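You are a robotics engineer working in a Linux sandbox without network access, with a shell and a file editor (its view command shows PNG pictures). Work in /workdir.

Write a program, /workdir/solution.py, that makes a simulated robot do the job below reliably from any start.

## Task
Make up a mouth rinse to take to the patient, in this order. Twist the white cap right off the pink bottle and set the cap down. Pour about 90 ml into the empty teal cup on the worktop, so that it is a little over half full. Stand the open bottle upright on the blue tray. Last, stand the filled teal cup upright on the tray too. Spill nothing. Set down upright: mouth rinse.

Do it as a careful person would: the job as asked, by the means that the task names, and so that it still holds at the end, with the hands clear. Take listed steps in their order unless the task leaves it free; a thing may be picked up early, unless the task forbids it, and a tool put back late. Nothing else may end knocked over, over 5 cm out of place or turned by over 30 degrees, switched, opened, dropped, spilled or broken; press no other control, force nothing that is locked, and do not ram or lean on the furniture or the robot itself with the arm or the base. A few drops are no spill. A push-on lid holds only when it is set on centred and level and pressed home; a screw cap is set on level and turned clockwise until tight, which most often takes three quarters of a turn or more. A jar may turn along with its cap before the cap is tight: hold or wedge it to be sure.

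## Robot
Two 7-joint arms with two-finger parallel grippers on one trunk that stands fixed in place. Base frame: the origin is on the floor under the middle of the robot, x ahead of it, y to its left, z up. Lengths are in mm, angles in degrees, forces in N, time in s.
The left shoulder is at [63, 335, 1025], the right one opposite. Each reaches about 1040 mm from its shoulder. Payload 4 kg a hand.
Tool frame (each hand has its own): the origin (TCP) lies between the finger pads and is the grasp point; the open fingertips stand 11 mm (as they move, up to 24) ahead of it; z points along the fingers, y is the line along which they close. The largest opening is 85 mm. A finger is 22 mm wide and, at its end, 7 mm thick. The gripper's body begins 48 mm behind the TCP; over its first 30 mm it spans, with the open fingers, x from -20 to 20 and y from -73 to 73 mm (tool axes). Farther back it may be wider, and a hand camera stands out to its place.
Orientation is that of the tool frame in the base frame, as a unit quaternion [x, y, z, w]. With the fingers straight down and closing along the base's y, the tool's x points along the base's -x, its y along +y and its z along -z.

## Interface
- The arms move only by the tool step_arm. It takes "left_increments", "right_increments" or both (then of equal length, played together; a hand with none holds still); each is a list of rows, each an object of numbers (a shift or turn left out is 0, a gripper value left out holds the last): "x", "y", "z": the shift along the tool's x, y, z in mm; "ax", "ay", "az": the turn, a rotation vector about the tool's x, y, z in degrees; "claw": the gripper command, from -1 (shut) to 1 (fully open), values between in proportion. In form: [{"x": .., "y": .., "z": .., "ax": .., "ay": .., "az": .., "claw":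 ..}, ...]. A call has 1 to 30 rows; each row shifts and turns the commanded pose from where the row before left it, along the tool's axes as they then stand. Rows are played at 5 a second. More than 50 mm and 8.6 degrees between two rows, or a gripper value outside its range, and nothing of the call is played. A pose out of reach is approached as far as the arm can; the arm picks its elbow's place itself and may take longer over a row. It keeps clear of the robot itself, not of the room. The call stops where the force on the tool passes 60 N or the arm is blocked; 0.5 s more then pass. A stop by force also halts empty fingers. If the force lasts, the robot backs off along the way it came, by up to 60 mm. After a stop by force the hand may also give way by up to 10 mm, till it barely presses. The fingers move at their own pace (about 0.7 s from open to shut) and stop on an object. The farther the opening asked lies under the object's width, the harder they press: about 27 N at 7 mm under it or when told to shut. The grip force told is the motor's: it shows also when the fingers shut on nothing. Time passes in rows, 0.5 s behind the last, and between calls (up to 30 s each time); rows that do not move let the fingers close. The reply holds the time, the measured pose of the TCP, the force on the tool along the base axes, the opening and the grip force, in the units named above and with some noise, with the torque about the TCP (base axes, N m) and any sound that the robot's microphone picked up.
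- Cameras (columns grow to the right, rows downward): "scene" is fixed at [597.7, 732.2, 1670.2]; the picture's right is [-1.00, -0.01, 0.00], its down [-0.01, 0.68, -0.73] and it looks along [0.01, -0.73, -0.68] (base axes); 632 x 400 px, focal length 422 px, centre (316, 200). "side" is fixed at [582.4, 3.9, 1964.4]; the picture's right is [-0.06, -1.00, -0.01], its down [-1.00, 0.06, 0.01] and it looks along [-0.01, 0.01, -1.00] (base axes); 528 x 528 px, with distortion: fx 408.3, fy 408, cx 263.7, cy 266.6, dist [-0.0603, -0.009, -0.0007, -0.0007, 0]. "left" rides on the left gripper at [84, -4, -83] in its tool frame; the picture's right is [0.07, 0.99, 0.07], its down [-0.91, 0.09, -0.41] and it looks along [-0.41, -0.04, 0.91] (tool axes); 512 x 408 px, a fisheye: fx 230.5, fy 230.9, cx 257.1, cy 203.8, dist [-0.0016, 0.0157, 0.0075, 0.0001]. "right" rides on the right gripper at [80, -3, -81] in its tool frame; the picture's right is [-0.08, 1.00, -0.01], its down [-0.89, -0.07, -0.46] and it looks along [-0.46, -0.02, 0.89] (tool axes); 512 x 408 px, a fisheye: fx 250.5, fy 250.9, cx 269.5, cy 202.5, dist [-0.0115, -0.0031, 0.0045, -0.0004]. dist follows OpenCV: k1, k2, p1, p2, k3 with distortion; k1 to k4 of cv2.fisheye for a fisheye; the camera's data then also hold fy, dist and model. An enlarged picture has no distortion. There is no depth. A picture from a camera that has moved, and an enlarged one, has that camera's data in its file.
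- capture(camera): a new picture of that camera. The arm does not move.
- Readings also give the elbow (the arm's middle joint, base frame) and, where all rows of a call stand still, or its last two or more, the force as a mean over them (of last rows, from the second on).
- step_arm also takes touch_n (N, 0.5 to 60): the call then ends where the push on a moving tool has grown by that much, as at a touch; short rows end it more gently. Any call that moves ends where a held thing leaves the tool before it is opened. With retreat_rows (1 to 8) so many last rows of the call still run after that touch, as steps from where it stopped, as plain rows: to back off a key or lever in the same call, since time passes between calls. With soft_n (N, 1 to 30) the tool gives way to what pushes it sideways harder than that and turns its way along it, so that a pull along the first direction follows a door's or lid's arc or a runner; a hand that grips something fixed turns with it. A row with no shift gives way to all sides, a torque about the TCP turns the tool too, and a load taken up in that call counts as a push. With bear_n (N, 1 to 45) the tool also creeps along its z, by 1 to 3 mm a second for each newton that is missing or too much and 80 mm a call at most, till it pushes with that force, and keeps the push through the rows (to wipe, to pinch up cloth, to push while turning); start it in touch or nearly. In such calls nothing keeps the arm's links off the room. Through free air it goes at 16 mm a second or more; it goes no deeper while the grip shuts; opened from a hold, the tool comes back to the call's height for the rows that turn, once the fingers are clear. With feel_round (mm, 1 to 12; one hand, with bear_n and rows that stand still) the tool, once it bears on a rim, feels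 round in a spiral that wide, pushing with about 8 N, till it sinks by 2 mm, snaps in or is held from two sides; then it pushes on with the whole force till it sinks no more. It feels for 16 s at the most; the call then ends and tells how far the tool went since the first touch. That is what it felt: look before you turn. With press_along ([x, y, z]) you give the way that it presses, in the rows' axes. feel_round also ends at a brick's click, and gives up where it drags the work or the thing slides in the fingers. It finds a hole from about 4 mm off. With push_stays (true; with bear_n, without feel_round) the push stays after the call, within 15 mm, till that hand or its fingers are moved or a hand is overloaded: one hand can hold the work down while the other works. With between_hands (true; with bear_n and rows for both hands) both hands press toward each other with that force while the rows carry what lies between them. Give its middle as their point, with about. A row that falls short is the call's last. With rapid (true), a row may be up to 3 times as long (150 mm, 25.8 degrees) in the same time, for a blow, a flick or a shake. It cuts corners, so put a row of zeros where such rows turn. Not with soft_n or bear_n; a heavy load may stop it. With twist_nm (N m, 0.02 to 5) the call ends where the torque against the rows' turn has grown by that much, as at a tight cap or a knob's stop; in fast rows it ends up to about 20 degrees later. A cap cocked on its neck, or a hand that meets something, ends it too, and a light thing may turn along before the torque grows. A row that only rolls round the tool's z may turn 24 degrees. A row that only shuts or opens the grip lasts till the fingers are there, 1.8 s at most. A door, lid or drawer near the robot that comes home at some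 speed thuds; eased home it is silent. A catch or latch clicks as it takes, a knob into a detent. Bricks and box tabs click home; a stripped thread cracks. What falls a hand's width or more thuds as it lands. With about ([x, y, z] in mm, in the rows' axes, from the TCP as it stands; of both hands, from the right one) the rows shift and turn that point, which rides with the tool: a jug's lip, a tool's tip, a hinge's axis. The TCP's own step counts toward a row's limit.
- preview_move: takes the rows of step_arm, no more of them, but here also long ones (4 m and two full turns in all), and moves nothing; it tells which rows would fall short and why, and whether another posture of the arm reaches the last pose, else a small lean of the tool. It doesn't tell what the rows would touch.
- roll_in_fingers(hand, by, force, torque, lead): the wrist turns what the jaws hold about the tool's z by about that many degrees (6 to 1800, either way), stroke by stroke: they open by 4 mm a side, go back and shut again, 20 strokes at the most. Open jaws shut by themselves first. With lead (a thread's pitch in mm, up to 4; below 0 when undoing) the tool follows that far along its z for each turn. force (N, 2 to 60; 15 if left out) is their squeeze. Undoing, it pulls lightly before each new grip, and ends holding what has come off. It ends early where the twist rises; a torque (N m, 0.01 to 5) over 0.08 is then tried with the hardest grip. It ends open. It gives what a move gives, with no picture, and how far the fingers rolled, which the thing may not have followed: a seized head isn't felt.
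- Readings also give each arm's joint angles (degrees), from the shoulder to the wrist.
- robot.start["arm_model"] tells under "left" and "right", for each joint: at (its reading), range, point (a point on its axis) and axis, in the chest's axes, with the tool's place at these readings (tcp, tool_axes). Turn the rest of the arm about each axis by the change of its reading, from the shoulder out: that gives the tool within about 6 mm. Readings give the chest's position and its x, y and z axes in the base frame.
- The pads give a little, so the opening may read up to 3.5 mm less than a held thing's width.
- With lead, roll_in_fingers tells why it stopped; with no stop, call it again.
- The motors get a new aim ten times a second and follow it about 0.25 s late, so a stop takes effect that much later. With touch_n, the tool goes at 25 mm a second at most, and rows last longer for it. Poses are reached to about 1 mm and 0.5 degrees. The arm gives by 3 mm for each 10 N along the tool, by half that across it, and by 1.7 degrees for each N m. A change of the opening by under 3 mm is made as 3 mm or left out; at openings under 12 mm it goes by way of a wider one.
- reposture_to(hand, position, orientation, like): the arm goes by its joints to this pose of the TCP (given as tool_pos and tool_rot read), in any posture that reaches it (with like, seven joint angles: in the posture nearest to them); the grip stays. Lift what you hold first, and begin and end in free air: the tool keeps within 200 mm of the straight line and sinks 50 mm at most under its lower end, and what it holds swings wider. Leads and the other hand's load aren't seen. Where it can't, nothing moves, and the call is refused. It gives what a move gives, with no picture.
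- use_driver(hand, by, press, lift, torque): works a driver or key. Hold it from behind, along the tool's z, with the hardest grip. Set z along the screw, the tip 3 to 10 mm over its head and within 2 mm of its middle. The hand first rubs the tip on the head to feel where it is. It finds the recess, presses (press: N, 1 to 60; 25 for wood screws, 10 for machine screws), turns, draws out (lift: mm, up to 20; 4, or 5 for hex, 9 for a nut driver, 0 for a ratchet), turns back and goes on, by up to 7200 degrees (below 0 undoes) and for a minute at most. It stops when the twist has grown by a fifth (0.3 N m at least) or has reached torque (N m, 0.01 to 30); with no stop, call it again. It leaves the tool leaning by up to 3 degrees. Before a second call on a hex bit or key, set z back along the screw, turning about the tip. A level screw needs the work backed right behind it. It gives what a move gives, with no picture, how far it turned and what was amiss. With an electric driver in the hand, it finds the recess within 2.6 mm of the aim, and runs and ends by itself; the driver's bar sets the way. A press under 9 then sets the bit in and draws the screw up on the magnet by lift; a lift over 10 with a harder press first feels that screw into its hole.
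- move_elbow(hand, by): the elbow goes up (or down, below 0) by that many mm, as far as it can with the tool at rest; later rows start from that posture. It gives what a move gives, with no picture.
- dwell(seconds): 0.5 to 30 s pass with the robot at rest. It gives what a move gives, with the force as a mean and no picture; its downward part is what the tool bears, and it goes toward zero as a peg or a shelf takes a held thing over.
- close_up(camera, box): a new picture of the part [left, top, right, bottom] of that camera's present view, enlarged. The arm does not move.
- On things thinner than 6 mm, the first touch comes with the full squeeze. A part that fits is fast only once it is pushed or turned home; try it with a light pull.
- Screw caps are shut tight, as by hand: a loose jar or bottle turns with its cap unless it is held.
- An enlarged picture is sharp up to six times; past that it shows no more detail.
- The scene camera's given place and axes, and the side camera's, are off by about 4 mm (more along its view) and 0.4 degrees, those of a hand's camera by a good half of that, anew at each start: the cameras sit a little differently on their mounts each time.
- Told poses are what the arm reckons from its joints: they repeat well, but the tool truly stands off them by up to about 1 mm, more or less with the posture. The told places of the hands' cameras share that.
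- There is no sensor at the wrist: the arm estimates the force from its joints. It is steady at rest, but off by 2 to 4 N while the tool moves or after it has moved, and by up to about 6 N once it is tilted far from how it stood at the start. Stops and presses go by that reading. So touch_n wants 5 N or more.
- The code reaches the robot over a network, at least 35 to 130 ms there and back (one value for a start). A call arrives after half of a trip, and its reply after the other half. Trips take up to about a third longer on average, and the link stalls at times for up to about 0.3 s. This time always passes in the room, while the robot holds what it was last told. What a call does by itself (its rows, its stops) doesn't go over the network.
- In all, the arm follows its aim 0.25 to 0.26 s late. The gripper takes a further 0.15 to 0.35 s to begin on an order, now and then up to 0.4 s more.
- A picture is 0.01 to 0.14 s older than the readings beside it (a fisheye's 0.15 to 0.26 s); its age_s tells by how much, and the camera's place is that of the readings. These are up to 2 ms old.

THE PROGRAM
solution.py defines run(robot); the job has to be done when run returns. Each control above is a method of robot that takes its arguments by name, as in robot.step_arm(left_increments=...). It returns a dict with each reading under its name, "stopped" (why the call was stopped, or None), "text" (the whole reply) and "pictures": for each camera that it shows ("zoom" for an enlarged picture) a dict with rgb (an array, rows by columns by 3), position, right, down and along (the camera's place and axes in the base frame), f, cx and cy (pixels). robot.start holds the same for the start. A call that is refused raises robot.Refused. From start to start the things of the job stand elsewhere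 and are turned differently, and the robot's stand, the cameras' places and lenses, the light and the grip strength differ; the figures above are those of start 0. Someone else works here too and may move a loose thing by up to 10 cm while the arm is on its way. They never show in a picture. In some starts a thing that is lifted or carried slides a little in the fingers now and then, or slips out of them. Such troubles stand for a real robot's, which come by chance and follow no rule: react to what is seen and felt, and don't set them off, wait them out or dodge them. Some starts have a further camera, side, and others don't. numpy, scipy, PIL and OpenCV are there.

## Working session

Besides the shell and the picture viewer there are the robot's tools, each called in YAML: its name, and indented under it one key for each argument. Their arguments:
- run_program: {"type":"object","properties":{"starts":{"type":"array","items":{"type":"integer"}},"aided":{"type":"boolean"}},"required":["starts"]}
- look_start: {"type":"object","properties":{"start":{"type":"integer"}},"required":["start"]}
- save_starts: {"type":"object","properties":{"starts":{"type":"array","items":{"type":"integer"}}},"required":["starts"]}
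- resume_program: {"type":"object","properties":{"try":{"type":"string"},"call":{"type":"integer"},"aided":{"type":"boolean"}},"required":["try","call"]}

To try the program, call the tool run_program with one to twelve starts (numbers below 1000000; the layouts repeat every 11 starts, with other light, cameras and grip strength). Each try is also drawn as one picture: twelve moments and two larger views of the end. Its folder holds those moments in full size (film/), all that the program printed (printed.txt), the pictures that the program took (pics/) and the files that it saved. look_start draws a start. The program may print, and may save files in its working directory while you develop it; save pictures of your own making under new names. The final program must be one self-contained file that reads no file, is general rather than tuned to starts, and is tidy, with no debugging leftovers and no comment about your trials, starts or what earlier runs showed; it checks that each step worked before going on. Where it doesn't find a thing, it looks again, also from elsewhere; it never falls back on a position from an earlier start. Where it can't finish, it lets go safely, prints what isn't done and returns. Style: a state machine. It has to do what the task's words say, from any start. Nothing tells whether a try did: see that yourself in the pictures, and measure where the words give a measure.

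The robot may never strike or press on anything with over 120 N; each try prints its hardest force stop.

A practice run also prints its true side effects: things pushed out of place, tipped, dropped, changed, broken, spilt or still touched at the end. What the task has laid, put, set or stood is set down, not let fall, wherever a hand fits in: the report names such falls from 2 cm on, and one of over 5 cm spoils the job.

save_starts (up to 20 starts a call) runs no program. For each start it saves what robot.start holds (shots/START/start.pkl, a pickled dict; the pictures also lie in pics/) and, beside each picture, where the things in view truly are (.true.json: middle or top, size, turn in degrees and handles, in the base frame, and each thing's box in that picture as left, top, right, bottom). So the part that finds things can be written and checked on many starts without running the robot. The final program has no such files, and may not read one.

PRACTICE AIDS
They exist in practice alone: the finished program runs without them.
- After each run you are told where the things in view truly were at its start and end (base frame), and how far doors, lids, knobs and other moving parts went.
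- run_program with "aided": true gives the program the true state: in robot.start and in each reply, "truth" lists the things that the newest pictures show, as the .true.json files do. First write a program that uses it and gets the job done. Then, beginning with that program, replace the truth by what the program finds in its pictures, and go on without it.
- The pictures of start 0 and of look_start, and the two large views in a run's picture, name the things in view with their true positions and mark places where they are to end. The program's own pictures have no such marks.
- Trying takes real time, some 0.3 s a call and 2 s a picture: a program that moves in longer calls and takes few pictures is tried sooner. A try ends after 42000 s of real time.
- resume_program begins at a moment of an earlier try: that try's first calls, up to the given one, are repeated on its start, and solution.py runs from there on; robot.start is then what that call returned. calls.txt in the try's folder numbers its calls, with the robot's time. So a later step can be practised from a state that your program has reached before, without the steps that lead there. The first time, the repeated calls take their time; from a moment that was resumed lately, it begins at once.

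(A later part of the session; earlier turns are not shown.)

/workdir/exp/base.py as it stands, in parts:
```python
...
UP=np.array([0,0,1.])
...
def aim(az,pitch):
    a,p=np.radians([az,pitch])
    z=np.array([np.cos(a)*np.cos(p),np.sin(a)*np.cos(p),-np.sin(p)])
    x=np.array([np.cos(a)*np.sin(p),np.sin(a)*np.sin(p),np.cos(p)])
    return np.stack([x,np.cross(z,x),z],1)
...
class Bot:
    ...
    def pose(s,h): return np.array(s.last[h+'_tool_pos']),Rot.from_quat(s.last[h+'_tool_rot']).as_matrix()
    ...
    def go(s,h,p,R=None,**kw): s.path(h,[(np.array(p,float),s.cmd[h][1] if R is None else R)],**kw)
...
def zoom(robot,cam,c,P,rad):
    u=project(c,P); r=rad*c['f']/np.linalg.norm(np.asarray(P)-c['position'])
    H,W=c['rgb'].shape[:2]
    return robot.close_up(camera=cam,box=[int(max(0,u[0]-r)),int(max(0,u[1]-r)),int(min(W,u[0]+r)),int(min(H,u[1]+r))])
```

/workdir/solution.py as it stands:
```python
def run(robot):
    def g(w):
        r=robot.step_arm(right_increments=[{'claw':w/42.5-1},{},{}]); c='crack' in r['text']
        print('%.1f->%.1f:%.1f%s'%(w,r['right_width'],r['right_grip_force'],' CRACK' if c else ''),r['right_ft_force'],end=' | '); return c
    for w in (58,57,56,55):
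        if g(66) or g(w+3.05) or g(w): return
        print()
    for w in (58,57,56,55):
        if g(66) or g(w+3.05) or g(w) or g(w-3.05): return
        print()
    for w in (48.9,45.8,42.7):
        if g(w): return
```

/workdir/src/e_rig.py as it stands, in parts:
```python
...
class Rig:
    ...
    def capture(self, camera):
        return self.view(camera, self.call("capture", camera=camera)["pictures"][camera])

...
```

```bash
cd /workdir && cat src/g_job.py dev.py replay.py rd.py
```

```text
# ---------------------------------------------------------------- the job

State = Enum("State", "SURVEY STAND_BOTTLE UNCAP LAY_CAP OFFER MOVE_CUP POUR BOTTLE_TO_TRAY CUP_TO_TRAY INSPECT DONE")
RETRY_FROM = {State.UNCAP: State.STAND_BOTTLE, State.LAY_CAP: State.STAND_BOTTLE, State.POUR: State.OFFER}
ATTEMPTS = 6
FLOW, FLOW_LAG, DOSE_SLACK = 15.0, 0.65, 8.0  # ml/s that make a steady stream; s for which it runs on; ml


class Job(Worker):
    """The state machine: each state has a method of its name, which returns the next state."""

    def __init__(self, robot):
        super().__init__(robot)
        self.cap_hand = None  # the hand that has the cap
        self.cap_off = False
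        self.poured = 0.0

    def run(self):
        state, visits = State.SURVEY, Counter()
        while state is not State.DONE and visits[state] < ATTEMPTS:
            visits[state] += 1
            try:
                state = getattr(self, state.name.lower())()
            except Trouble as trouble:
                print(f"{state.name}: {trouble}")
                self.let_go()
                state = RETRY_FROM.get(state, state)
        self.let_go()
        undone = self.undone()
        print("Not done: " + "; ".join(undone) if undone else f"Done, with {self.poured:.0f} ml in the cup.")

    def undone(self):
        checks = {"twisting the cap off": self.cap_off,
                  "setting the cap down": self.scene.cap is not None,
                  f"pouring {DOSE:.0f} ml (the cup holds {self.poured:.0f})": abs(self.poured - DOSE) < 1.5 * DOSE_SLACK,
                  "standing the bottle on the tray": self.on_tray(self.scene.bottle),
                  "standing the cup on the tray": self.on_tray(self.scene.cup)}
        return [step for step, done in checks.items() if not done]

    def on_tray(self, thing):
        return thing.foot is not None and self.scene.tray.outside(thing.foot) < -thing.radius

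    def let_go(self):
        """Set down whatever is held and clear the hands, as far as that can be done."""
        for step in (self.free_cap_hand, self.free_holding_hand, self.park_both, self.park_both):
            try:
                step()
            except Trouble as trouble:
                print(f"Letting go: {trouble}")

    def free_cap_hand(self):
        if self.cap_hand:
            self.lay_cap()

    def free_holding_hand(self):
        if not self.hold:
            return
        hand, thing, _ = self.hold
        try:
            if self.aloft:
                self.check_hold()
                self.bear([self.planner.refuge(thing)], 10)
                self.lower()
        finally:
            self.withdraw(OTHER[hand])
            self.release()

    # -- states

    def survey(self):
        """Find the three things, the worktop and whatever else stands on it."""
        scene, planner = self.scene, self.planner
        self.park_both()
        views = [self.look(camera) for camera in self.cameras]
        for azimuth in (35, -35):
            if scene.rough(views):
                break
            for hand in HANDS:
                visit = planner.visit(hand, [Pose(planner.rest[hand].p, aim(azimuth, 52))])
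                if visit:
                    self.travel(hand, visit.poses[0], visit.joints)
                    views.append(self.look(hand))
        else:
            if not scene.rough(views):
                raise Trouble("bottle, cup and tray are not all to be seen")
        for thing in scene.things:
            self.locate(thing, self.cameras, 60)
        scene.find_edges(self.corrected(views))
        for hand in HANDS:
            visit = planner.outlook(hand)
            if visit:
                self.travel(hand, visit.poses[0], visit.joints)
                views.append(self.look(hand))
        scene.find_clutter(self.corrected(views))
        return State.STAND_BOTTLE

    def stand_bottle(self):
        """Hold the bottle standing where the other hand reaches its cap."""
        if self.cap_off:
            return State.OFFER
        leg = self.way_to(self.scene.bottle, self.planner.stations)
        if not leg:
            raise Trouble("there is no way to get both hands to the bottle")
        self.carry(self.scene.bottle, leg)
        if self.aloft:
            self.lower()
        return State.UNCAP

    def uncap(self):
        rig, hand = self.rig, OTHER[self.hold.hand]
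        visit = self.planner.uncapping(hand, rig.body(self.hold.hand))
        if not visit:
            raise Trouble("the cap is out of reach")
        self.travel(hand, visit.poses[0], visit.joints)
        rig.grip(hand, 2 * CAP_RADIUS + 24)
        rig.move(hand, visit.poses[1:2], 20)
        rig.move(hand, visit.poses[2:], 8)
        rig.grip(hand, 0)
        if not self.grips_something(hand):
            raise Trouble("the fingers found no cap")
        if rig.width(hand) < self.scene.bottle.scale * (MOUTH_RADIUS + CAP_RADIUS) - 1:
            self.cap_off = True
            raise Trouble("the cap is no longer on the neck")
        for _ in range(3):
            rig.call("roll_in_fingers", hand=hand, by=-720, force=30, torque=2.5, lead=-3)
            rig.grip(hand, 0)
            rolled = rig.pose(hand)
            if not rig.play(hand, [Pose(visit.poses[1].p, rolled.R)], 4, touch_n=12) and self.grips_something(hand):
                self.cap_hand = hand
                rig.move(hand, visit.poses[1:2], 10, 8)
                return State.LAY_CAP
            rig.grip(hand, 2 * CAP_RADIUS + 24)
            rig.move(hand, [Pose(visit.poses[2].p, rolled.R)], 8)
        raise Trouble("the cap does not come off")

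    def lay_cap(self):
        rig, hand = self.rig, self.cap_hand
        try:
            way = self.planner.cap_way(hand, rig.arms[hand].joints, rig.pose(hand), rig.body(OTHER[hand]))
            if not way:
                raise Trouble("there is no place for the cap")
            rig.move(hand, [way[0], shifted(way[1], 14 * UP)], 25)
            if not self.grips_something(hand) or not self.feel_down(hand, way[1], 14, 6):
                raise Trouble("the cap did not get to the worktop")
            rig.grip(hand, 2 * CAP_RADIUS + 24, 2)
        finally:
            self.cap_hand = hand if self.grips_something(hand) else None
        self.scene.cap, self.cap_off = way[1].p, True
        rig.move(hand, way[:1], 25)
        self.park(hand)
        return State.OFFER

    def offer(self):
        """Bring the open bottle beside the cup."""
        leg = self.way_to(self.scene.bottle, self.planner.pourings)
        if not leg:
            return State.MOVE_CUP
        self.carry(self.scene.bottle, leg)
        return State.POUR

    def move_cup(self):
        """Stand the cup where there is room to pour into it."""
        self.let_go()
        leg = self.planner.relay(self.scene.cup, lambda: self.planner.reaches(self.scene.bottle, self.planner.pourings))
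        if not leg:
            raise Trouble("there is no room to pour")
        self.put(self.scene.cup, leg)
        return State.OFFER

    def pour(self):
        """One hand tilts the bottle while the other one's camera watches the level."""
        rig, cup = self.rig, self.scene.cup
        hand, bottle, _ = self.hold
        watcher, place, azimuth = OTHER[hand], cup.foot, azimuth_of(bottle.R[:, 0])
        side = np.sign((cup.foot - bottle.foot) @ heading(azimuth - 90))

        def tilted(tilts):
            return list(map(Pose, *self.planner.tilted(azimuth, side, np.array(tilts, float), self.hold.grip)[0]))

        path = [compose(pose, self.hold.grip) for pose in tilted(TILTS)]
        trail = self.planner.follow(hand, rig.arms[hand].joints, path, [bottle])
        visit = trail and self.planner.watch(hand, self.hold.grip, path, trail)
        if not visit:
            raise Trouble("the pour can't be watched from here")
        self.travel(watcher, visit.poses[0], visit.joints)
        self.confirm(cup, [watcher], place)
        rig.move(watcher, visit.poses[1:], 25)
        self.confirm(cup, self.cameras, place)
        self.check_hold()
        approach = TILTS[TILTS <= TILT_OVER_CUP]
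        try:
            self.bear(tilted(approach), 12, 3)
            self.check_hold()
            self.fill(watcher, tilted)
        finally:
            self.bear(tilted([0, *TILTS[TILTS < self.tilt()]][::-1]), 14, 4)
        if self.poured < DOSE - 1.5 * DOSE_SLACK:
            raise Trouble("too little has been poured")
        self.park(watcher)
        return State.BOTTLE_TO_TRAY

    def tilt(self):
        upright = compose(self.rig.pose(self.hold.hand), inverse(self.hold.grip)).R[2, 2]
        return float(np.degrees(np.arccos(min(upright, 1))))

    def fill(self, watcher, tilted):
        """Pour, let the liquid settle, and top it up if it falls short."""
        cup = self.scene.cup

        def picture():
            return self.look(watcher, cup.foot + 0.7 * cup.height * UP, 62)

        view = picture()
        fit = view and cup.fit(view, cup.foot, cup.R)
        if not fit or fit.share < 0.5 or flat_distance(fit.foot, cup.foot) > 10:
            raise Trouble("the cup does not show under the bottle")
        gauge, tilt = Gauge(cup, view, fit.foot), TILT_OVER_CUP
        self.poured = gauge.read(view)
        for _ in range(4):
            if self.poured > DOSE - DOSE_SLACK:
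                break
            tilt = self.stream(lambda: gauge.read(picture()), tilted, tilt)
            self.rig.call("dwell", seconds=4)
            self.poured = gauge.read(picture())

    def stream(self, volume, tilted, tilt):
        """Tilt on, keeping a steady stream, and tip back when what is on its way makes up the dose."""
        hand, _, grip = self.hold
        times, volumes, step = [self.rig.time], [self.poured], 1.5

        def tip(*tilts):
            self.rig.move(hand, [compose(pose, grip) for pose in tilted(tilts)], 25, 6, settle=False)

        while tilt < TILTS[-1]:
            tilt += step
            tip(tilt)
            times.append(self.rig.time)
            volumes.append(volume())
            if volumes[-1] < max(volumes[0] + 2, 12):
                continue
            flow, now = np.polyfit(np.subtract(times[-3:], times[-1]), volumes[-3:], 1)
            wait = (DOSE - now) / np.clip(flow, 0.5 * FLOW, 1.7 * FLOW) - FLOW_LAG
            if wait < times[-1] - times[-2]:
                time.sleep(max(wait, 0))
                break
            step = np.clip(0.8 + 0.08 * (FLOW - flow), 0.2, 1.5)
        tip(tilt - 5, tilt - 10, tilt - 14)
        return tilt - 14

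    def bottle_to_tray(self):
        self.to_tray(self.scene.bottle, self.planner.bottle_places)
        return State.CUP_TO_TRAY

    def cup_to_tray(self):
        self.to_tray(self.scene.cup, self.planner.cup_places)
        return State.INSPECT

    def to_tray(self, thing, goals):
        if self.hold or not self.on_tray(thing):
            leg = self.way_to(thing, goals)
            if not leg:
                raise Trouble(f"there is no way to bring the {thing.name} to the tray")
            self.put(thing, leg)
        if not self.on_tray(thing):
            raise Trouble(f"the {thing.name} does not stand on the tray")

    def inspect(self):
        """With the hands clear, see that bottle and cup stand upright on the tray."""
        self.park_both()
        for thing in (self.scene.bottle, self.scene.cup):
            self.locate(thing, ["scene"])
        return State.DONE if self.on_tray(self.scene.bottle) and self.on_tray(self.scene.cup) else State.BOTTLE_TO_TRAY


def run(robot):
    Job(robot).run()


# ================= DEV TAIL =================
import pickle, functools, traceback
_J={}; _REC=[]
def _f(x):
    if isinstance(x,Pose): return '(%.0f,%.0f,%.0f|%.0f)'%(*x.p,azimuth_of(x.R[:,0]))
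    return str(x)
def _log(*a): print('[%5.1f #%d]'%(_J['j'].rig.time,_J.get('n',0)),*a,file=open('log.txt','a'))
def _truth(thing):
    n={'tray':'instrument tray','bottle':'mouth rinse bottle','cup':'rinse cup'}[thing.name]
    c=[t for t in _J.get('truth',{}).values() if t['name']==n]
    return min(c,key=lambda t:flat_distance(t['centre'],thing.foot)+1e3*(t['n']<_J['n']-4)) if c else None
def _wrap(cls,name,after=None,before=None):
    f=getattr(cls,name)
    @functools.wraps(f)
    def g(self,*a,**k):
        if before: before(self,*a,**k)
        r=f(self,*a,**k)
        if after: after(self,r,*a,**k)
        return r
    setattr(cls,name,g)
def _strip(r): return {**r,'pictures':{c:{k:v for k,v in p.items() if k!='rgb'} for c,p in r.get('pictures',{}).items()}}
def _call(self,r,control,**k):
    _J['n']=_J.get('n',0)+1
    _REC.append((control,k,_strip(r)))
    for i,t in enumerate(r.get('truth') or []): _J.setdefault('truth',{})[t['name'],sum(u['name']==t['name'] for u in r['truth'][:i])]=dict(t,n=_J['n'])
    if r.get('stopped') and 'as much as was asked' not in r['stopped']: _log('STOP',control,r['stopped'])
    if control=='roll_in_fingers': _log('roll',r['text'].split('\n')[-3:],[r[h+'_ft_force'] for h in HANDS])
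    for l in r['text'].split('\n'):
        if 'sound' in l or 'heard' in l: _log('SOUND',l)
_wrap(Rig,'call',_call)
for _s in State:
    if _s is not State.DONE: _wrap(Job,_s.name.lower(),before=lambda self,n=_s.name.lower():(_J.update(state=n),_log('==',n)))
def _located(self,r,thing,cameras,span=0):
    t=_truth(thing); s=''
    if t: s='err %s foot %.1f top %.1f tilt %s'%((thing.foot-t['centre'])[:2].round(1),thing.foot[2]-t['foot_top_z'][0],thing.foot[2]+(BOTTLE_HEIGHT*thing.scale if thing.name=='bottle' else thing.height)-t['foot_top_z'][1],t.get('tilt'))
    _log(' loc',thing.name,thing.foot.round(1),'s%.3f'%thing.scale,_J.pop('sh',''),s)
_wrap(Worker,'locate',_located,lambda *a,**k:_J.pop('sh',0))
def _spot(self,r,thing,camera,span): _J['sh']=_J.get('sh','')+'%s:%s '%(camera[:2],'%.2f'%r[1].share if r else '-')
_wrap(Worker,'spot',_spot)
_wrap(Worker,'carry',before=lambda self,thing,leg:_log(' leg',thing.name,leg.hand,'h%d'%leg.grip.p[2],*map(_f,leg.route),'>',_f(leg.goal.pose)))
def _gs(g): return 'None' if g is None else '%s p%.1f'%(g.p.round(1),np.degrees(np.arcsin(-g.R[2,2])))
def _fit(self,r,view,foot,R,axes=()):
    _J['fit']=r
    if len(axes) and self.name!='tray': _J['lean']=_J.get('lean','')+'%s:%.1f/%.2f '%(view.camera[:2],Rotation.from_matrix(r.R@R.T).as_rotvec(degrees=True)@axes,r.share)
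_wrap(Thing,'fit',_fit)
def _seen(self,r,hand,thing,grip):
    t=_truth(thing); p=compose(self.rig.pose(hand),inverse(grip)); s=''
    if t: s='believed-true %s z %.1f tilt %s'%((p.p+p.R[:,2]*thing.height/2-t['centre'])[:2].round(1),p.p[2]-t['foot_top_z'][0],t.get('tilt'))
    _log('  seen',_gs(r),'sh%.2f'%_J['fit'].share,'had',_gs(grip),'w',self.rig.width(hand),self.rig.readings[hand+'_grip_force'],_J.pop('lean',''),s)
_wrap(Worker,'seen_grip',_seen)
_wrap(Worker,'feel_down',lambda self,r,hand,pose,*a:_log('  touch',r,'dz %.1f'%(self.rig.pose(hand).p[2]-pose.p[2]),self.rig.readings[hand+'_ft_force']))
_wrap(Gauge,'read',lambda self,r,v:_J.setdefault('pour',[]).append((round(_J['j'].tilt(),1),round(r))))
def _filled(self,*a):
    p=_J.pop('pour'); i=next((i for i,x in enumerate(p) if x[1]),0); _log(' pour',' '.join('%s:%s'%x for x in p[max(i-1,0):]))
_wrap(Job,'fill',_filled)
def run(robot):
    _J.clear(); _REC.clear(); _J['j']=Job(robot); t0=time.process_time()
    try: _J['j'].run()
    except Exception: print(traceback.format_exc())
    _log('end cpu %.0f'%(time.process_time()-t0))
    pickle.dump((robot.start,_REC),open('replies.pkl','wb'))
"""replay(run, upto=None, cur=False) -> (job, namespace): re-runs a try offline from its replies.pkl up to a call"""
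import pickle,glob,cv2,numpy as np
class End(BaseException): pass
class Fake:
    class Refused(Exception): pass
    def __init__(s,run,upto):
        s.start,s.rec=pickle.load(open(f'{run}/replies.pkl','rb')); s.i=0; s.upto=upto or len(s.rec)
        n=sum(len(r['pictures']) for _,_,r in s.rec); s.files=sorted(glob.glob(f'{run}/pics/*.png'))[-n:]; s.k=0
    def __getattr__(s,name):
        def f(**k):
            if s.i>=s.upto: raise End()
            c,a,r=s.rec[s.i]
            if c!=name or a.get('camera')!=k.get('camera'): print('diverged at',s.i,c,name); raise End()
            s.i+=1
            for p in r['pictures'].values(): s.file=s.files[s.k]; p['rgb']=cv2.imread(s.file)[:,:,::-1].copy(); s.k+=1; s.pic=p
            return r
        return f
def source(): return '\n'.join(open(f).read() for f in sorted(glob.glob('/workdir/src/*.py')))
def replay(run,upto=None,cur=False):
    run=glob.glob(f'/workdir/runs/{run}')[0]; ns={}
    exec(open(f'{run}/solution.py').read().split('# ================= DEV')[0],ns)
    views=[]; look=ns['Worker'].look
    def spy(self,*a,**k):
        v=look(self,*a,**k)
        if v: v.file=self.rig.robot.file; v.call=self.rig.robot.i; views.append(v)
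        return v
    ns['Worker'].look=spy; ns['views']=views
    job=ns['Job'](Fake(run,upto))
    try: job.run()
    except End: pass
    if cur:  # go on with the present sources
        exec(source(),ns)
        for o in (job,job.rig,job.scene,job.planner,*job.scene.things,*job.rig.arms.values(),*views): o.__class__=ns[type(o).__name__]
        for v in views:
            v.masks={}
            for k in('balanced','hsv','black','lit'): v.__dict__.pop(k,None)
    return job,ns
import pickle,sys,glob
st,rec=pickle.load(open(glob.glob(f'runs/{sys.argv[1]}/replies.pkl')[0],'rb'))
for i in range(int(sys.argv[2])-1,int(sys.argv[3])):
    c,k,r=rec[i]
    if 'time_s' not in r: print(i+1,c,k); continue
    h=k.get('hand') or next((x.split('_')[0] for x in k if 'incr' in x),'left'); rows=k.get(h+'_increments',[])
    print(i+1,c,h,len(rows),[round((x['claw']+1)*42.5,1) for x in rows if 'claw' in x],'t',r['time_s'],r[h+'_tool_pos'],'w',r[h+'_width'],r[h+'_grip_force'],'F',r[h+'_ft_force'],r[h+'_joint angles'] if len(sys.argv)>4 else '',r['stopped'] or '')
```

```bash
cd /workdir && ls runs && ls runs/013* && cat runs/013*/printed.txt | cut -c1-1500 && tail -20 runs/013*/calls.txt | cut -c1-200; for r in 006 008; do cat runs/${r}_*/printed.txt | cut -c1-260; done
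```

```text
003_start9
004_start9
005_start9
006_start9
007_start9
008_start9
009_start9
010_start0
010_start1
010_start10
010_start2
010_start20
010_start3
010_start4
010_start5
010_start6
010_start7
010_start8
011_start9
012_start9
013_start9
calls.txt
film
film.png
pics
printed.txt
solution.py
66.0->66.1:0.2 [-0.5, 1.4, 0.7] | 61.0->60.9:0.1 [-0.5, 1.3, 0.7] | 58.0->58.0:0.1 [-0.5, 1.4, 0.6] | 
66.0->66.1:0.1 [-0.4, 1.4, 0.7] | 60.0->60.0:0.2 [-0.7, 1.2, 0.6] | 57.0->56.8:0.0 [-0.6, 1.3, 0.5] | 
66.0->66.1:0.1 [-0.6, 1.5, 0.6] | 59.0->58.9:0.1 [-0.7, 1.4, 0.6] | 56.0->56.0:0.0 [-0.5, 1.6, 0.5] | 
66.0->66.1:0.1 [-0.5, 1.5, 0.3] | 58.0->58.0:0.0 [-0.7, 1.5, 0.4] | 55.0->55.1:1.0 [-0.5, 1.5, 0.3] | 
66.0->66.1:0.0 [-0.6, 1.5, 0.3] | 61.0->61.2:0.4 [-0.6, 1.6, 0.4] | 58.0->58.0:0.1 [-0.5, 1.6, 0.4] | 55.0->55.1:0.2 [-0.6, 1.5, 0.4] | 
66.0->66.1:0.0 [-0.5, 1.7, 0.3] | 60.0->60.0:0.2 [-0.6, 1.7, 0.4] | 57.0->57.1:0.0 [-0.5, 1.7, 0.2] | 54.0->54.5:1.1 [-0.6, 1.7, 0.6] | 
66.0->66.4:0.0 [-0.4, 1.6, 0.4] | 59.0->59.2:0.4 [-0.7, 1.6, 0.4] | 56.0->56.3:0.0 [-0.6, 1.6, 0.4] | 53.0->52.8:0.0 CRACK [-0.4, 2.2, 1.0] | 
213 250.2 s step_arm
214 251.3 s step_arm
215 252.9 s step_arm
216 254.3 s step_arm
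217 255.5 s step_arm
218 257.3 s step_arm
219 258.9 s step_arm
220 260.1 s step_arm
221 261.7 s step_arm
222 263.3 s step_arm
223 264.5 s step_arm
224 265.7 s step_arm
225 267.2 s step_arm
226 268.8 s step_arm
227 270.0 s step_arm
228 271.2 s step_arm
229 272.8 s step_arm
230 274.2 s step_arm
231 275.5 s step_arm
232 277.3 s step_arm
back t 212.2 left [ 814.  -239.4  953.4] err [-0.   0.   0.1] [-0.12 -0.03 -0.03] F [1.7, -1.4, -0.5] T [0.07, 0.34, 0.09] w 68.7 86.2 q [63.9, 81.3, 58.6, 58.5, -30.5, -22.6, 46.5] el [251.1, -41.0, 1083.1] STOP None
up t 224.0 left [ 759.7 -317.4 1048.3] err [0.4 0.1 0.3] [ 0.18 -0.02  0.2 ] F [2.4, -0.6, -1.2] T [0.06, 0.13, -0.28] w 68.7 85.9 q [53.4, 60.9, 18.1, 54.3, -29.6, -13.2, 11.8] el [284.1, 36.9, 1227.1] STOP None
carry t 233.2 left [716.1 424.  990. ] err [-2.5  0.5  0. ] [-0.06  0.3   0.25] F [0.6, -2.4, -0.9] T [-0.04, 0.18, 0.26] w 68.7 86.0 q [-1.6, 41.1, 18.5, 123.2, 18.8, -66.8, -17.3] el [337.9, 344.0, 1339.9] STOP None
down t 236.6 left [716.6 423.7 944. ] err [-2.   0.2  9. ] [0.03 0.14 0.32] F [1.3, -1.5, 0.4] T [0.08, 0.21, 0.06] w 68.7 86.4 q [-1.7, 48.6, 18.3, 123.2, 16.1, -74.1, -16.0] el [377.1, 344.9, 1301.1] STOP stopped in row 14 (left hand): the force on the tool 
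grip 85 t 238.2 left [716.6 423.7 944. ] err [0. 0. 0.] [0. 0. 0.] F [1.4, -1.3, 0.7] T [0.06, 0.19, 0.06] w 85.3 0.1 q [-1.7, 48.6, 18.3, 123.2, 16.1, -74.1, -16.0] el [377.1, 344.9, 1301.1] STOP None
out t 239.8 left [ 602.9  423.7 1008.5] err [-1.1  0.  -0.5] [-0.07  0.09  0.09] F [2.2, -2.2, 0.9] T [-0.02, 0.15, 0.07] w 85.3 0.0 q [-5.9, 34.2, 20.8, 142.8, 24.7, -80.1, -12.6] el [295.8, 360.0, 1372.0] STOP None
out t 242.3 left [ 519.9  449.7 1149.7] err [-0.1 -0.3 -0.3] [0. 0. 0.] F [2.0, -2.2, 1.4] T [0.12, 0.37, 0.16] w 85.3 0.0 q [-12.6, -1.7, 24.6, 141.7, 50.5, -49.9, -29.6] el [48.9, 334.0, 1445.0] STOP None
grip 85 t 244.1 right [ 647.4 -369.9 1017.2] err [-0.1 -0.1  0.1] [0.02 0.11 0.16] F [0.1, 1.4, 2.1] T [-0.18, 0.37, -0.12] w 85.3 0.0 q [-55.0, 30.3, -46.2, 116.8, 63.7, -16.7, -26.5] el [174.1, -505.0, 1390.0] STOP None
pre t 245.3 right [ 668.1 -365.2  947.4] err [-0.3  0.7  0.4] [ 0.13 -0.2  -0.01] F [-0.4, 2.2, 2.4] T [-0.2, 0.3, -0.19] w 85.3 0.0 q [-41.4, 39.8, -28.5, 120.5, 44.1, -36.3, -2.7] el [256.0, -511.0, 1350.0] STOP None
in t 247.7 right [ 744.8 -338.2  911.7] err [-0.2 -0.2  2.7] [-0.1   0.02 -0.13] F [-3.1, 0.8, 4.7] T [-0.19, 0.1, -0.32] w 85.3 0.0 q [-31.2, 48.2, -25.7, 108.6, 37.6, -33.2, 0.2] el [324.2, -496.9, 1307.0] STOP None
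grip 66 t 249.4 right [ 744.1 -337.8  909.3] err [-0.9  0.2  0.3] [-0.1   0.02 -0.13] F [0.5, 1.5, 2.6] T [-0.18, 0.39, -0.16] w 66.4 0.1 q [-31.0, 48.4, -25.5, 108.7, 37.4, -33.4, 0.4] el [325.1, -496.0, 1306.0] STOP None
grip 62 t 251.0 right [ 744.2 -337.8  909.3] err [-0.8  0.2  0.3] [-0.1   0.02 -0.13] F [0.1, 1.3, 2.6] T [-0.17, 0.38, -0.15] w 62.3 0.1 q [-31.0, 48.4, -25.5, 108.7, 37.4, -33.4, 0.4] el [325.1, -496.0, 1306.0] STOP None
grip 58 t 252.4 right [ 744.1 -338.2  910.1] err [-0.9 -0.2  1.1] [-0.1   0.02 -0.13] F [-0.9, 1.1, 5.1] T [-0.11, 0.35, -0.18] w 57.1 7.6 q [-31.1, 48.4, -25.6, 108.7, 37.5, -33.4, 0.4] el [325.1, -496.0, 1306.0] STOP None
grip 54 t 254.0 right [ 743.9 -338.3  910.6] err [-1.1 -0.3  1.6] [-0.08 -0.13 -0.12] F [-0.3, 0.8, 5.6] T [-0.1, 0.4, -0.13] w 54.5 8.9 q [-31.1, 48.3, -25.6, 108.8, 37.5, -33.5, 0.4] el [324.0, -497.1, 1307.0] STOP None
grip 50 t 255.6 right [ 743.9 -338.1  911.1] err [-1.1 -0.1  2.1] [-0.12 -0.24 -0.04] F [-0.4, 0.8, 6.9] T [-0.15, 0.45, -0.12] w 50.5 11.1 q [-31.1, 48.3, -25.5, 108.9, 37.4, -33.7, 0.5] el [324.0, -496.1, 1307.1] STOP None
lift t 257.4 right [ 744.1 -338.   944.8] err [-0.9  0.   0.8] [-0.08 -0.13 -0.12] F [0.5, -0.1, 0.1] T [-0.02, 0.28, -0.09] w 50.5 10.2 q [-32.9, 44.5, -28.4, 108.2, 39.4, -29.1, -3.0] el [302.0, -493.9, 1326.9] STOP None
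[{'name': 'mouth rinse bottle', 'centre': [717.0, 423.0, 958.0], 'size': [70.0, 70.0, 188.0], 'yaw': -25.0, 'tilt': 0, 'foot_top_z': [864.0, 1052.0]}, {'name': 'rinse cup', 'centre': [741.0, -339.0, 934.0], 'size': [71.0, 68.0, 81.0], 'yaw': 36.0, 'tilt': 0, '
carry t 268.5 right [830.8 345.6 942. ] err [ -4.6 -20.9  -2. ] [-0.46  0.03 -0.54] F [0.1, -0.9, 0.7] T [-0.03, 0.25, 0.25] w 50.5 10.1 q [41.2, 87.3, 7.8, 1.6, -8.9, 21.4, 1.5] el [380.1, -57.1, 1044.1] STOP None
[{'name': 'mouth rinse bottle', 'centre': [717.0, 423.0, 958.0], 'size': [70.0, 70.0, 188.0], 'yaw': -25.0, 'tilt': 0, 'foot_top_z': [864.0, 1052.0]}, {'name': 'rinse cup', 'centre': [830.0, 344.0, 931.0], 'size': [71.0, 68.0, 81.0], 'yaw': 57.0, 'tilt': 5, 'f
down t 271.8 right [831.  345.8 915.9] err [ -4.4 -20.7  10.9] [-0.37  0.06 -0.48] F [-1.5, 1.4, 0.3] T [0.04, 0.06, -0.18] w 50.5 9.6 q [41.2, 88.7, 7.4, 3.1, -9.2, 18.6, 2.3] el [379.9, -57.0, 1034.2] STOP stopped in row 13 (right hand): the force on the too
grip 85 t 273.6 right [831.  345.8 915.9] err [0. 0. 0.] [0. 0. 0.] F [-1.3, 1.0, 0.3] T [0.1, 0.01, -0.15] w 84.7 0.1 q [41.2, 88.7, 7.4, 3.2, -9.2, 18.5, 2.3] el [379.9, -57.0, 1034.2] STOP None
out t 275.7 right [746.6 269.9 981.3] err [-0.7 -0.6  0.4] [ 0.06 -0.15  0.01] F [-0.1, 1.3, 2.7] T [-0.28, 0.41, -0.14] w 84.7 0.0 q [38.4, 57.4, -5.4, 64.3, -7.3, -11.6, 11.7] el [341.0, -113.8, 1252.3] STOP None
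[{'name': 'mouth rinse bottle', 'centre': [717.0, 423.0, 958.0], 'size': [70.0, 70.0, 188.0], 'yaw': -25.0, 'tilt': 0, 'foot_top_z': [864.0, 1052.0]}, {'name': 'rinse cup', 'centre': [829.0, 344.0, 904.0], 'size': [71.0, 68.0, 81.0], 'yaw': 57.0, 'tilt': 0, 'f
pre t 245.7 right [ 656.7 -362.   944.9] err [ 0.  -0.5 -0.4] [-0.   -0.01 -0.09] F [-0.1, 1.9, 1.6] T [-0.07, 0.31, -0.21] w 85.3 0.0 q [-39.1, 46.4, -26.8, 129.1, 30.9, -58.2, 12.8] el [291.0, -526.1, 1317.3] STOP None
pre t 246.7 right [ 684.7 -354.2  916.7] err [ 0.  -0.2 -0.8] [ 0.01 -0.08 -0.08] F [-0.8, 1.4, 2.3] T [-0.21, 0.4, -0.22] w 85.3 0.0 q [-35.5, 51.7, -25.8, 124.4, 29.1, -58.8, 14.6] el [324.1, -525.8, 1287.9] STOP None
in t 248.3 right [ 741.  -338.2  901.3] err [ 0.4  0.8 -0.7] [ 0.07 -0.   -0.18] F [-0.8, 1.3, 0.9] T [-0.22, 0.15, -0.13] w 85.3 0.1 q [-30.4, 55.5, -25.8, 114.5, 26.3, -53.9, 13.8] el [355.0, -510.1, 1265.0] STOP None
grip 62 t 250.2 right [ 740.9 -338.4  901.6] err [ 0.3  0.6 -0.4] [ 0.07 -0.   -0.18] F [-0.6, 1.7, 2.5] T [-0.28, 0.38, -0.22] w 62.3 0.1 q [-30.4, 55.5, -25.8, 114.6, 26.2, -53.9, 13.8] el [355.0, -510.1, 1265.0] STOP None
grip 58.5 t 251.4 right [ 740.9 -338.3  901.6] err [ 0.3  0.7 -0.4] [ 0.07 -0.   -0.18] F [-0.6, 2.1, 2.0] T [-0.31, 0.34, -0.24] w 58.3 0.3 q [-30.4, 55.5, -25.8, 114.6, 26.2, -53.9, 13.8] el [355.0, -510.1, 1265.0] STOP None
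grip 55.4 t 252.6 right [ 740.8 -338.3  901.8] err [ 0.2  0.7 -0.2] [ 0.07 -0.   -0.18] F [-0.7, 2.3, 2.8] T [-0.29, 0.37, -0.3] w 56.0 3.6 q [-30.4, 55.4, -25.8, 114.6, 26.2, -53.8, 13.7] el [354.7, -509.8, 1265.9] STOP None
grip 52.3 t 254.2 right [ 740.6 -338.4  902.1] err [-0.   0.6  0.1] [ 0.07 -0.   -0.18] F [-0.5, 2.2, 3.2] T [-0.3, 0.34, -0.25] w 52.8 7.1 q [-30.4, 55.4, -25.9, 114.6, 26.2, -53.7, 13.7] el [353.8, -510.0, 1265.9] STOP None
lift t 256.1 right [ 740.5 -339.1  936.8] err [-0.1 -0.1 -0.2] [ 0.06  0.09 -0.17] F [-0.1, 1.4, 0.4] T [-0.09, 0.24, -0.27] w 52.8 7.3 q [-31.3, 50.5, -27.2, 115.0, 25.9, -49.8, 11.4] el [333.0, -503.0, 1295.0] STOP None
[{'name': 'mouth rinse bottle', 'centre': [717.0, 423.0, 958.0], 'size': [70.0, 70.0, 188.0], 'yaw': -25.0, 'tilt': 0, 'foot_top_z': [864.0, 1052.0]}, {'name': 'rinse cup', 'centre': [738.0, -340.0, 935.0], 'size': [71.0, 68.0, 81.0], 'yaw': 35.0, 'tilt': 0, '
carry t 259.5 right [ 742.2 -139.8  937. ] err [ 1.6 -0.8  0. ] [ 0.07 -0.   -0.18] F [0.5, 1.1, -0.7] T [-0.1, 0.28, -0.06] w 52.8 7.9 q [-2.5, 50.8, -27.0, 113.4, -6.8, -57.2, 23.5] el [384.0, -350.2, 1293.0] STOP None
[{'name': 'mouth rinse bottle', 'centre': [717.0, 423.0, 958.0], 'size': [70.0, 70.0, 188.0], 'yaw': -25.0, 'tilt': 0, 'foot_top_z': [864.0, 1052.0]}, {'name': 'rinse cup', 'centre': [739.0, -140.0, 935.0], 'size': [71.0, 68.0, 81.0], 'yaw': 35.0, 'tilt': 0, '
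down t 263.3 right [ 741.6 -138.4  902.3] err [1.  0.6 8.3] [ 0.2  -0.31 -0.11] F [-1.2, 2.2, 0.5] T [-0.08, 0.02, -0.32] w 52.8 7.2 q [-1.7, 55.9, -25.8, 113.2, -4.4, -62.0, 22.8] el [407.0, -345.9, 1262.8] STOP stopped in row 15 (right hand): the force on th
grip 85 t 265.1 right [ 741.4 -139.   902.1] err [-0.2 -0.6 -0.2] [0. 0. 0.] F [-1.4, 1.8, 0.8] T [-0.07, 0.11, -0.28] w 85.3 0.1 q [-1.8, 55.9, -25.8, 113.2, -4.3, -62.0, 22.8] el [406.0, -347.0, 1263.1] STOP None
out t 266.6 right [ 647.5 -163.7  929. ] err [-0.8 -0.3  0.8] [-0.09  0.15  0.09] F [0.3, 0.7, 1.6] T [-0.06, 0.48, -0.04] w 85.3 0.2 q [-3.1, 49.3, -26.6, 131.8, -5.1, -73.9, 20.5] el [376.1, -353.0, 1301.0] STOP None
```

```bash
cd /workdir && python rd.py 012_start9 200 216; ls exp; cat exp/e6.py | head -60
```

```text
200 step_arm left 2 [] t 230.5 [399.4, 399.7, 1239.7] w 85.3 0.1 F [2.1, -0.9, 0.5]  
201 step_arm right 2 [85.0] t 231.5 [400.2, -399.4, 1239.8] w 84.7 0.0 F [0.1, 0.2, 1.8]  
202 reposture_to right 0 [] t 236.6 [662.6, -334.3, 1158.2] w 84.7 0.0 F [0.8, 0.4, 0.9]  
203 step_arm right 2 [] t 237.6 [662.1, -334.3, 1157.8] w 84.7 0.1 F [1.2, 0.9, 0.4]  
204 close_up {'camera': 'right', 'box': [137, 228, 332, 408]}
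205 step_arm right 10 [] t 240.3 [662.3, -336.1, 939.3] w 84.7 0.1 F [0.6, 2.1, 1.5]  
206 capture {'camera': 'right'}
207 step_arm right 8 [] t 242.7 [736.4, -334.6, 901.7] w 84.7 0.0 F [-0.8, 1.7, 1.3]  
208 capture {'camera': 'right'}
209 step_arm right 3 [57.9] t 244.6 [736.2, -335.1, 901.6] w 58.0 0.1 F [-0.2, 2.0, 0.8]  
210 step_arm right 3 [53.6] t 246.5 [736.3, -334.2, 901.2] w 55.1 0.1 F [0.8, 3.2, 2.6]  stopped in row 3 (right hand): the held thing left the tool; the commanded pose is now the measured one
211 step_arm right 3 [49.4] t 248.1 [736.3, -334.3, 901.3] w 49.3 0.0 F [0.6, 3.0, 2.4]  
212 step_arm right 3 [45.0] t 249.3 [736.1, -334.4, 902.1] w 40.3 43.1 F [0.3, 3.2, 4.1]  
213 capture {'camera': 'right'}
214 step_arm right 5 [] t 250.2 [735.4, -334.4, 913.2] w 45.5 0.0 F [1.9, 1.4, 0.0]  stopped in row 2 (right hand): the held thing left the tool; the commanded pose is now the measured one
215 close_up {'camera': 'left', 'box': [462, 71, 507, 116]}
216 capture {'camera': 'right'}
base.py
e1.py
e2.py
e3.py
e4.py
e5.py
e6.py
e7.py
e8.py
e9.py
def run(robot):
    b=Bot(robot); z0=860
    C=np.array([744.5,-338,860.])
    R=aim(15,15); G=C+UP*42-aim(15,0)[:,2]*4
    b.go('right',G-R[:,2]*90+UP*20,R,tag='pre')
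    b.go('right',G-R[:,2]*60,R,tag='pre')
    b.go('right',G,v=12,tag='in')
    c=robot.capture(camera='right')['pictures']['right']
    for w in (62,58.5,55.4,52.3): b.grip('right',w)
    c=robot.capture(camera='right')['pictures']['right']
    b.go('right',G+UP*35,v=6,tag='lift')
    r=robot.capture(camera='right'); print(r['truth'][:2])
    b.go('right',G+[0,200,35],v=15,tag='carry')
    r=robot.capture(camera='right'); print(r['truth'][:2])
    b.go('right',G+[0,200,-8],v=3,touch_n=5,tag='down')
    b.grip('right',85)
    b.go('right',b.cmd['right'][0]-R[:,2]*100,tag='out')
```

```bash
cd /workdir && cat > exp/e10.py <<'E'
def run(robot):
    b=Bot(robot.__class__ and robot) if 'right_tool_pos' in robot.start else None
    if b is None:
        robot.start=robot.step_arm(right_increments=[{}]); b=Bot(robot)
    b.show=lambda *a:None
    def g(w):
        r=robot.step_arm(right_increments=[{'claw':w/42.5-1},{},{}]); c='crack' in r['text']
        print('%.1f->%.1f:%.1f%s'%(w,r['right_width'],r['right_grip_force'],' CRACK' if c else ''),end=' | '); return c
    def cup():
        t=robot.capture(camera='right')['truth']
        return min((x for x in t if x['name']=='rinse cup'),key=lambda x:abs(x['centre'][1]+335))
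    for az,pitch,h,ahead,ws in TESTS:
        t=cup(); C=np.array([*t['centre'][:2],860.])
        print((az,pitch,h,ahead),t['centre'],t['yaw'],t['size'],end=': ')
        R=aim(az,pitch); b.go('right',C+UP*h-aim(az,0)[:,2]*ahead,R,v=8); b.go('right',b.cmd['right'][0])
        for w in ws:
            if g(w): return
        g(85); print()
W=(62,58.5,55.4,52.3)
TESTS=[(15,15,42,4,W),(8,15,42,4,W),(0,15,42,4,W),(-8,15,42,4,W),(0,15,42,8,W),(0,22,42,8,W)]
E
cat exp/base.py exp/e10.py > solution.py
```

```text
(no output)
```

resume_program:
  try: "012_start9"
  call: 208
  aided: true

```text
start 9: the program ran to its end; ended at 297 s after 48 calls; force stops 0; side effects: the hand isn't clear of st rinse cup; picture: runs/014_start9/film.png
truly, at the start (base frame, mm): mouth rinse bottle middle [756.0, -6.0, 954.0], turned -51.0 degrees; rinse cup middle [743.0, -335.0, 900.0], turned 34.0 degrees; instrument tray middle [777.0, 395.0, 869.0], turned -26.0 degrees; lid middle [756.0, -6.0, 1043.0], turned -51.0 degrees
truly, at the end (base frame, mm): mouth rinse bottle middle [827.0, 354.0, 958.0], turned -20.0 degrees; rinse cup middle [745.0, -335.0, 900.0], turned 34.0 degrees; instrument tray middle [777.0, 395.0, 869.0], turned -26.0 degrees; lid middle [631.0, -471.0, 868.0], turned 90.0 degrees; rinse cup middle [920.0, -418.0, 900.0], turned -88.0 degrees; deep cabinet top drawer middle [693.0, -131.0, 585.0], slid to 0.0 (shut 0.0, open 360.0); hypochlorite bottle middle [911.0, -706.0, 972.0], turned -172.0 degrees; alginate tub middle [620.0, -603.0, 561.0], turned -146.0 degrees
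truly, parts that move: deep cabinet top drawer slides from 0 (shut) to 360 (open) mm: 0 at the start, 0 to 0 on the way, 0 at the end
(15, 15, 42, 4) [743.0, -335.0, 900.0] 34.0 [71.0, 68.0, 81.0]: 62.0->62.1:0.1 | 58.5->58.9:0.1 | 55.4->55.1:4.1 | 52.3->53.1:7.1 | 85.0->84.7:0.0 | 
(8, 15, 42, 4) [743.0, -335.0, 900.0] 34.0 [71.0, 68.0, 81.0]: 62.0->62.1:0.1 | 58.5->58.9:0.1 | 55.4->56.0:0.2 | 52.3->52.5:7.5 | 85.0->85.3:0.0 | 
(0, 15, 42, 4) [744.0, -335.0, 900.0] 34.0 [71.0, 68.0, 81.0]: 62.0->62.3:0.0 | 58.5->58.3:0.1 | 55.4->55.1:0.1 | 52.3->52.5:1.4 | 85.0->85.3:0.0 | 
(-8, 15, 42, 4) [744.0, -335.0, 900.0] 35.0 [71.0, 68.0, 81.0]: 62.0->62.3:0.0 | 58.5->58.3:0.1 | 55.4->55.1:0.1 | 52.3->53.1:3.6 | 85.0->85.3:0.0 | 
(0, 15, 42, 8) [744.0, -335.0, 900.0] 34.0 [71.0, 68.0, 81.0]: 62.0->62.3:0.1 | 58.5->58.3:0.0 | 55.4->55.7:0.0 | 52.3->52.5:1.2 | 85.0->85.3:0.0 | 
(0, 22, 42, 8) [745.0, -335.0, 900.0] 34.0 [71.0, 68.0, 81.0]: 62.0->62.3:0.1 | 58.5->58.3:0.0 | 55.4->55.7:0.2 | 52.3->52.5:1.4 | 85.0->85.3:0.1 |
```

```bash
cd /workdir && cat > exp/cupbase.py <<'E'
class X:
    def __init__(s,robot):
        s.r=robot; robot.start=robot.step_arm(right_increments=[{}]); s.b=Bot(robot); s.b.show=lambda *a:None
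        s.side=robot.capture(camera='side')['pictures']['side']
    def g(s,w,n=2):
        r=s.r.step_arm(right_increments=[{'claw':w/42.5-1}]+[{}]*n); c='crack' in r['text']
        print('%.1f->%.1f:%.1f%s%s'%(w,r['right_width'],r['right_grip_force'],' CRACK' if c else '',' STOP' if r['stopped'] else ''),end=' | ')
        if c: raise StopIteration
        return r['right_grip_force']
    def dw(s,t=0.5):
        r=s.r.dwell(seconds=t); print('(%.1f:%.1f)'%(r['right_width'],r['right_grip_force']),'CRACK' if 'crack' in r['text'] else '',end='')
    def cup(s):
        t=s.r.capture(camera='right')['truth']
        return min((x for x in t if x['name']=='rinse cup'),key=lambda x:abs(x['centre'][1]+335)+abs(x['centre'][0]-743))
    def rim(s,C):
        c=zoom(s.r,'side',s.side,C+UP*80,60)['pictures']['zoom']
        hsv=cv2.cvtColor(cv2.GaussianBlur(c['rgb'],(0,0),1.5),cv2.COLOR_RGB2HSV)
        m=((abs(hsv[...,0].astype(int)-92)<12)&(hsv[...,1]>70)).astype(np.uint8); m=cv2.morphologyEx(m,cv2.MORPH_OPEN,np.ones((3,3)))
        ys,xs=np.nonzero(m); k=np.linalg.norm(C+UP*80-c['position'])/c['f']
        print('rim y%.1f x%.1f'%(np.ptp(xs)*k,np.ptp(ys)*k),end=' ')
    def at(s,az,pitch,h,ahead):
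        t=s.cup(); C=np.array([*t['centre'][:2],860.])
        print('\n',(az,pitch,h,ahead),t['centre'],t['yaw'],t['size'],end=': ')
        s.b.go('right',C+UP*h-aim(az,0)[:,2]*ahead,aim(az,pitch),v=8); s.b.go('right',s.b.cmd['right'][0]); return C
def run(robot):
    try: main(X(robot))
    except StopIteration: pass
E
cat > exp/e11.py <<'E'
def main(x):
    C=x.at(0,22,42,8)
    x.rim(C)
    for w in (61.5,58.45,55.4,52.3,49.2,46.1,43,39.9,36.8):
        x.g(w,0); x.dw(); x.dw(); x.dw(2); x.rim(C); print()
E
cat exp/base.py exp/cupbase.py exp/e11.py > solution.py
```

```text
(no output)
```

resume_program:
  try: "012_start9"
  call: 208
  aided: true

```text
start 9: the program ran to its end; ended at 277 s after 32 calls; force stops 0; side effects: st rinse cup broken; st rinse cup is still touched; picture: runs/015_start9/film.png
truly, at the start (base frame, mm): mouth rinse bottle middle [756.0, -6.0, 954.0], turned -51.0 degrees; rinse cup middle [743.0, -335.0, 900.0], turned 34.0 degrees; instrument tray middle [777.0, 395.0, 869.0], turned -26.0 degrees; lid middle [756.0, -6.0, 1043.0], turned -51.0 degrees
truly, at the end (base frame, mm): mouth rinse bottle middle [827.0, 354.0, 958.0], turned -20.0 degrees; rinse cup middle [744.0, -335.0, 900.0], turned 34.0 degrees; instrument tray middle [777.0, 395.0, 869.0], turned -26.0 degrees; lid middle [631.0, -471.0, 868.0], turned 90.0 degrees; rinse cup middle [920.0, -418.0, 900.0], turned -88.0 degrees; deep cabinet top drawer middle [693.0, -131.0, 585.0], slid to 0.0 (shut 0.0, open 360.0); hypochlorite bottle middle [911.0, -706.0, 972.0], turned -172.0 degrees; alginate tub middle [620.0, -603.0, 561.0], turned -146.0 degrees
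truly, parts that move: deep cabinet top drawer slides from 0 (shut) to 360 (open) mm: 0 at the start, 0 to 0 on the way, 0 at the end

 (0, 22, 42, 8) [743.0, -335.0, 900.0] 34.0 [71.0, 68.0, 81.0]: rim y77.5 x83.4 61.5->62.1:0.1 | (62.1:0.0) (62.1:0.1) (62.1:0.1) rim y73.5 x91.4 
58.5->58.9:0.0 | (58.9:0.0) (58.9:0.0) (58.9:0.0) rim y73.5 x91.4 
55.4->56.0:0.1 | (56.0:0.0) (56.0:0.2) (56.0:0.0) rim y73.9 x91.4 
52.3->52.5:6.2 | (52.5:6.5) (52.5:5.8) (52.5:6.2) rim y70.5 x91.6 
49.2->50.5:6.8 | (50.5:7.7) (50.5:8.4) (50.5:7.6) rim y68.5 x91.8 
46.1->46.4:9.2 CRACK |
```

```bash
cd /workdir && cat > exp/e11.py <<'E'
def main(x):
    C=x.at(0,33,16,10)
    x.r.capture(camera='right'); x.r.capture(camera='scene')
    for w in (61.5,58.45,55.4,52.3,49.2,46.1,43,39.9,36.8,33.7):
        x.g(w,1); x.dw(); x.rim(C); print()
E
cat exp/base.py exp/cupbase.py exp/e11.py > solution.py
```

```text
(no output)
```

resume_program:
  try: "012_start9"
  call: 208
  aided: true

```text
start 9: the program ran to its end; ended at 263 s after 26 calls; force stops 0; side effects: st rinse cup broken; st rinse cup is still touched; picture: runs/016_start9/film.png
truly, at the start (base frame, mm): mouth rinse bottle middle [756.0, -6.0, 954.0], turned -51.0 degrees; rinse cup middle [743.0, -335.0, 900.0], turned 34.0 degrees; instrument tray middle [777.0, 395.0, 869.0], turned -26.0 degrees; lid middle [756.0, -6.0, 1043.0], turned -51.0 degrees
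truly, at the end (base frame, mm): mouth rinse bottle middle [827.0, 354.0, 958.0], turned -20.0 degrees; rinse cup middle [744.0, -335.0, 900.0], turned 34.0 degrees; instrument tray middle [777.0, 395.0, 869.0], turned -26.0 degrees; lid middle [631.0, -471.0, 868.0], turned 90.0 degrees; rinse cup middle [920.0, -418.0, 900.0], turned -88.0 degrees; deep cabinet top drawer middle [693.0, -131.0, 585.0], slid to 0.0 (shut 0.0, open 360.0); hypochlorite bottle middle [911.0, -706.0, 972.0], turned -172.0 degrees; alginate tub middle [620.0, -603.0, 561.0], turned -146.0 degrees
truly, parts that move: deep cabinet top drawer slides from 0 (shut) to 360 (open) mm: 0 at the start, 0 to 0 on the way, 0 at the end

 (0, 33, 16, 10) [743.0, -335.0, 900.0] 34.0 [71.0, 68.0, 81.0]: 61.5->62.1:0.7 | (62.1:1.1) rim y75.3 x88.4 
58.5->57.1:0.6 | (57.1:0.5) rim y75.5 x88.4 
55.4->55.1:0.6 | (55.1:0.5) rim y75.7 x88.9 
52.3->51.6:1.4 | (51.6:1.4) rim y76.2 x91.4 
49.2->48.7:3.3 | (48.7:3.2) rim y74.8 x91.4 
46.1->47.3:7.8 | (47.3:7.4) rim y72.8 x91.8 
43.0->43.2:9.0 CRACK |
```

```bash
cd /workdir
cat > exp/e11.py <<'E'
def main(x):
    b=x.b
    for az in (0,9,18,-9,-18,27):
        C=x.at(az,25,28,8)
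        x.g(62,1); x.g(56,1)
        p=b.cmd['right'][0]
        b.go('right',p+UP*26,v=2.5); t=x.cup(); print('cradle h %.0f'%(b.pose('right')[0][2]-t['foot_top_z'][0]),t['centre'],t['tilt'],b.last['right_grip_force'],b.last['stopped'],end=' | ')
        x.g(52.9,1); x.dw(); t=x.cup(); print('h %.0f'%(b.pose('right')[0][2]-t['foot_top_z'][0]),t['centre'],t['tilt'],end=' | ')
        b.go('right',b.cmd['right'][0]-UP*(t['foot_top_z'][0]-860),v=2.5)
        x.g(85,1)
E
cat exp/base.py exp/cupbase.py exp/e11.py > solution.py
```

```text
(no output)
```

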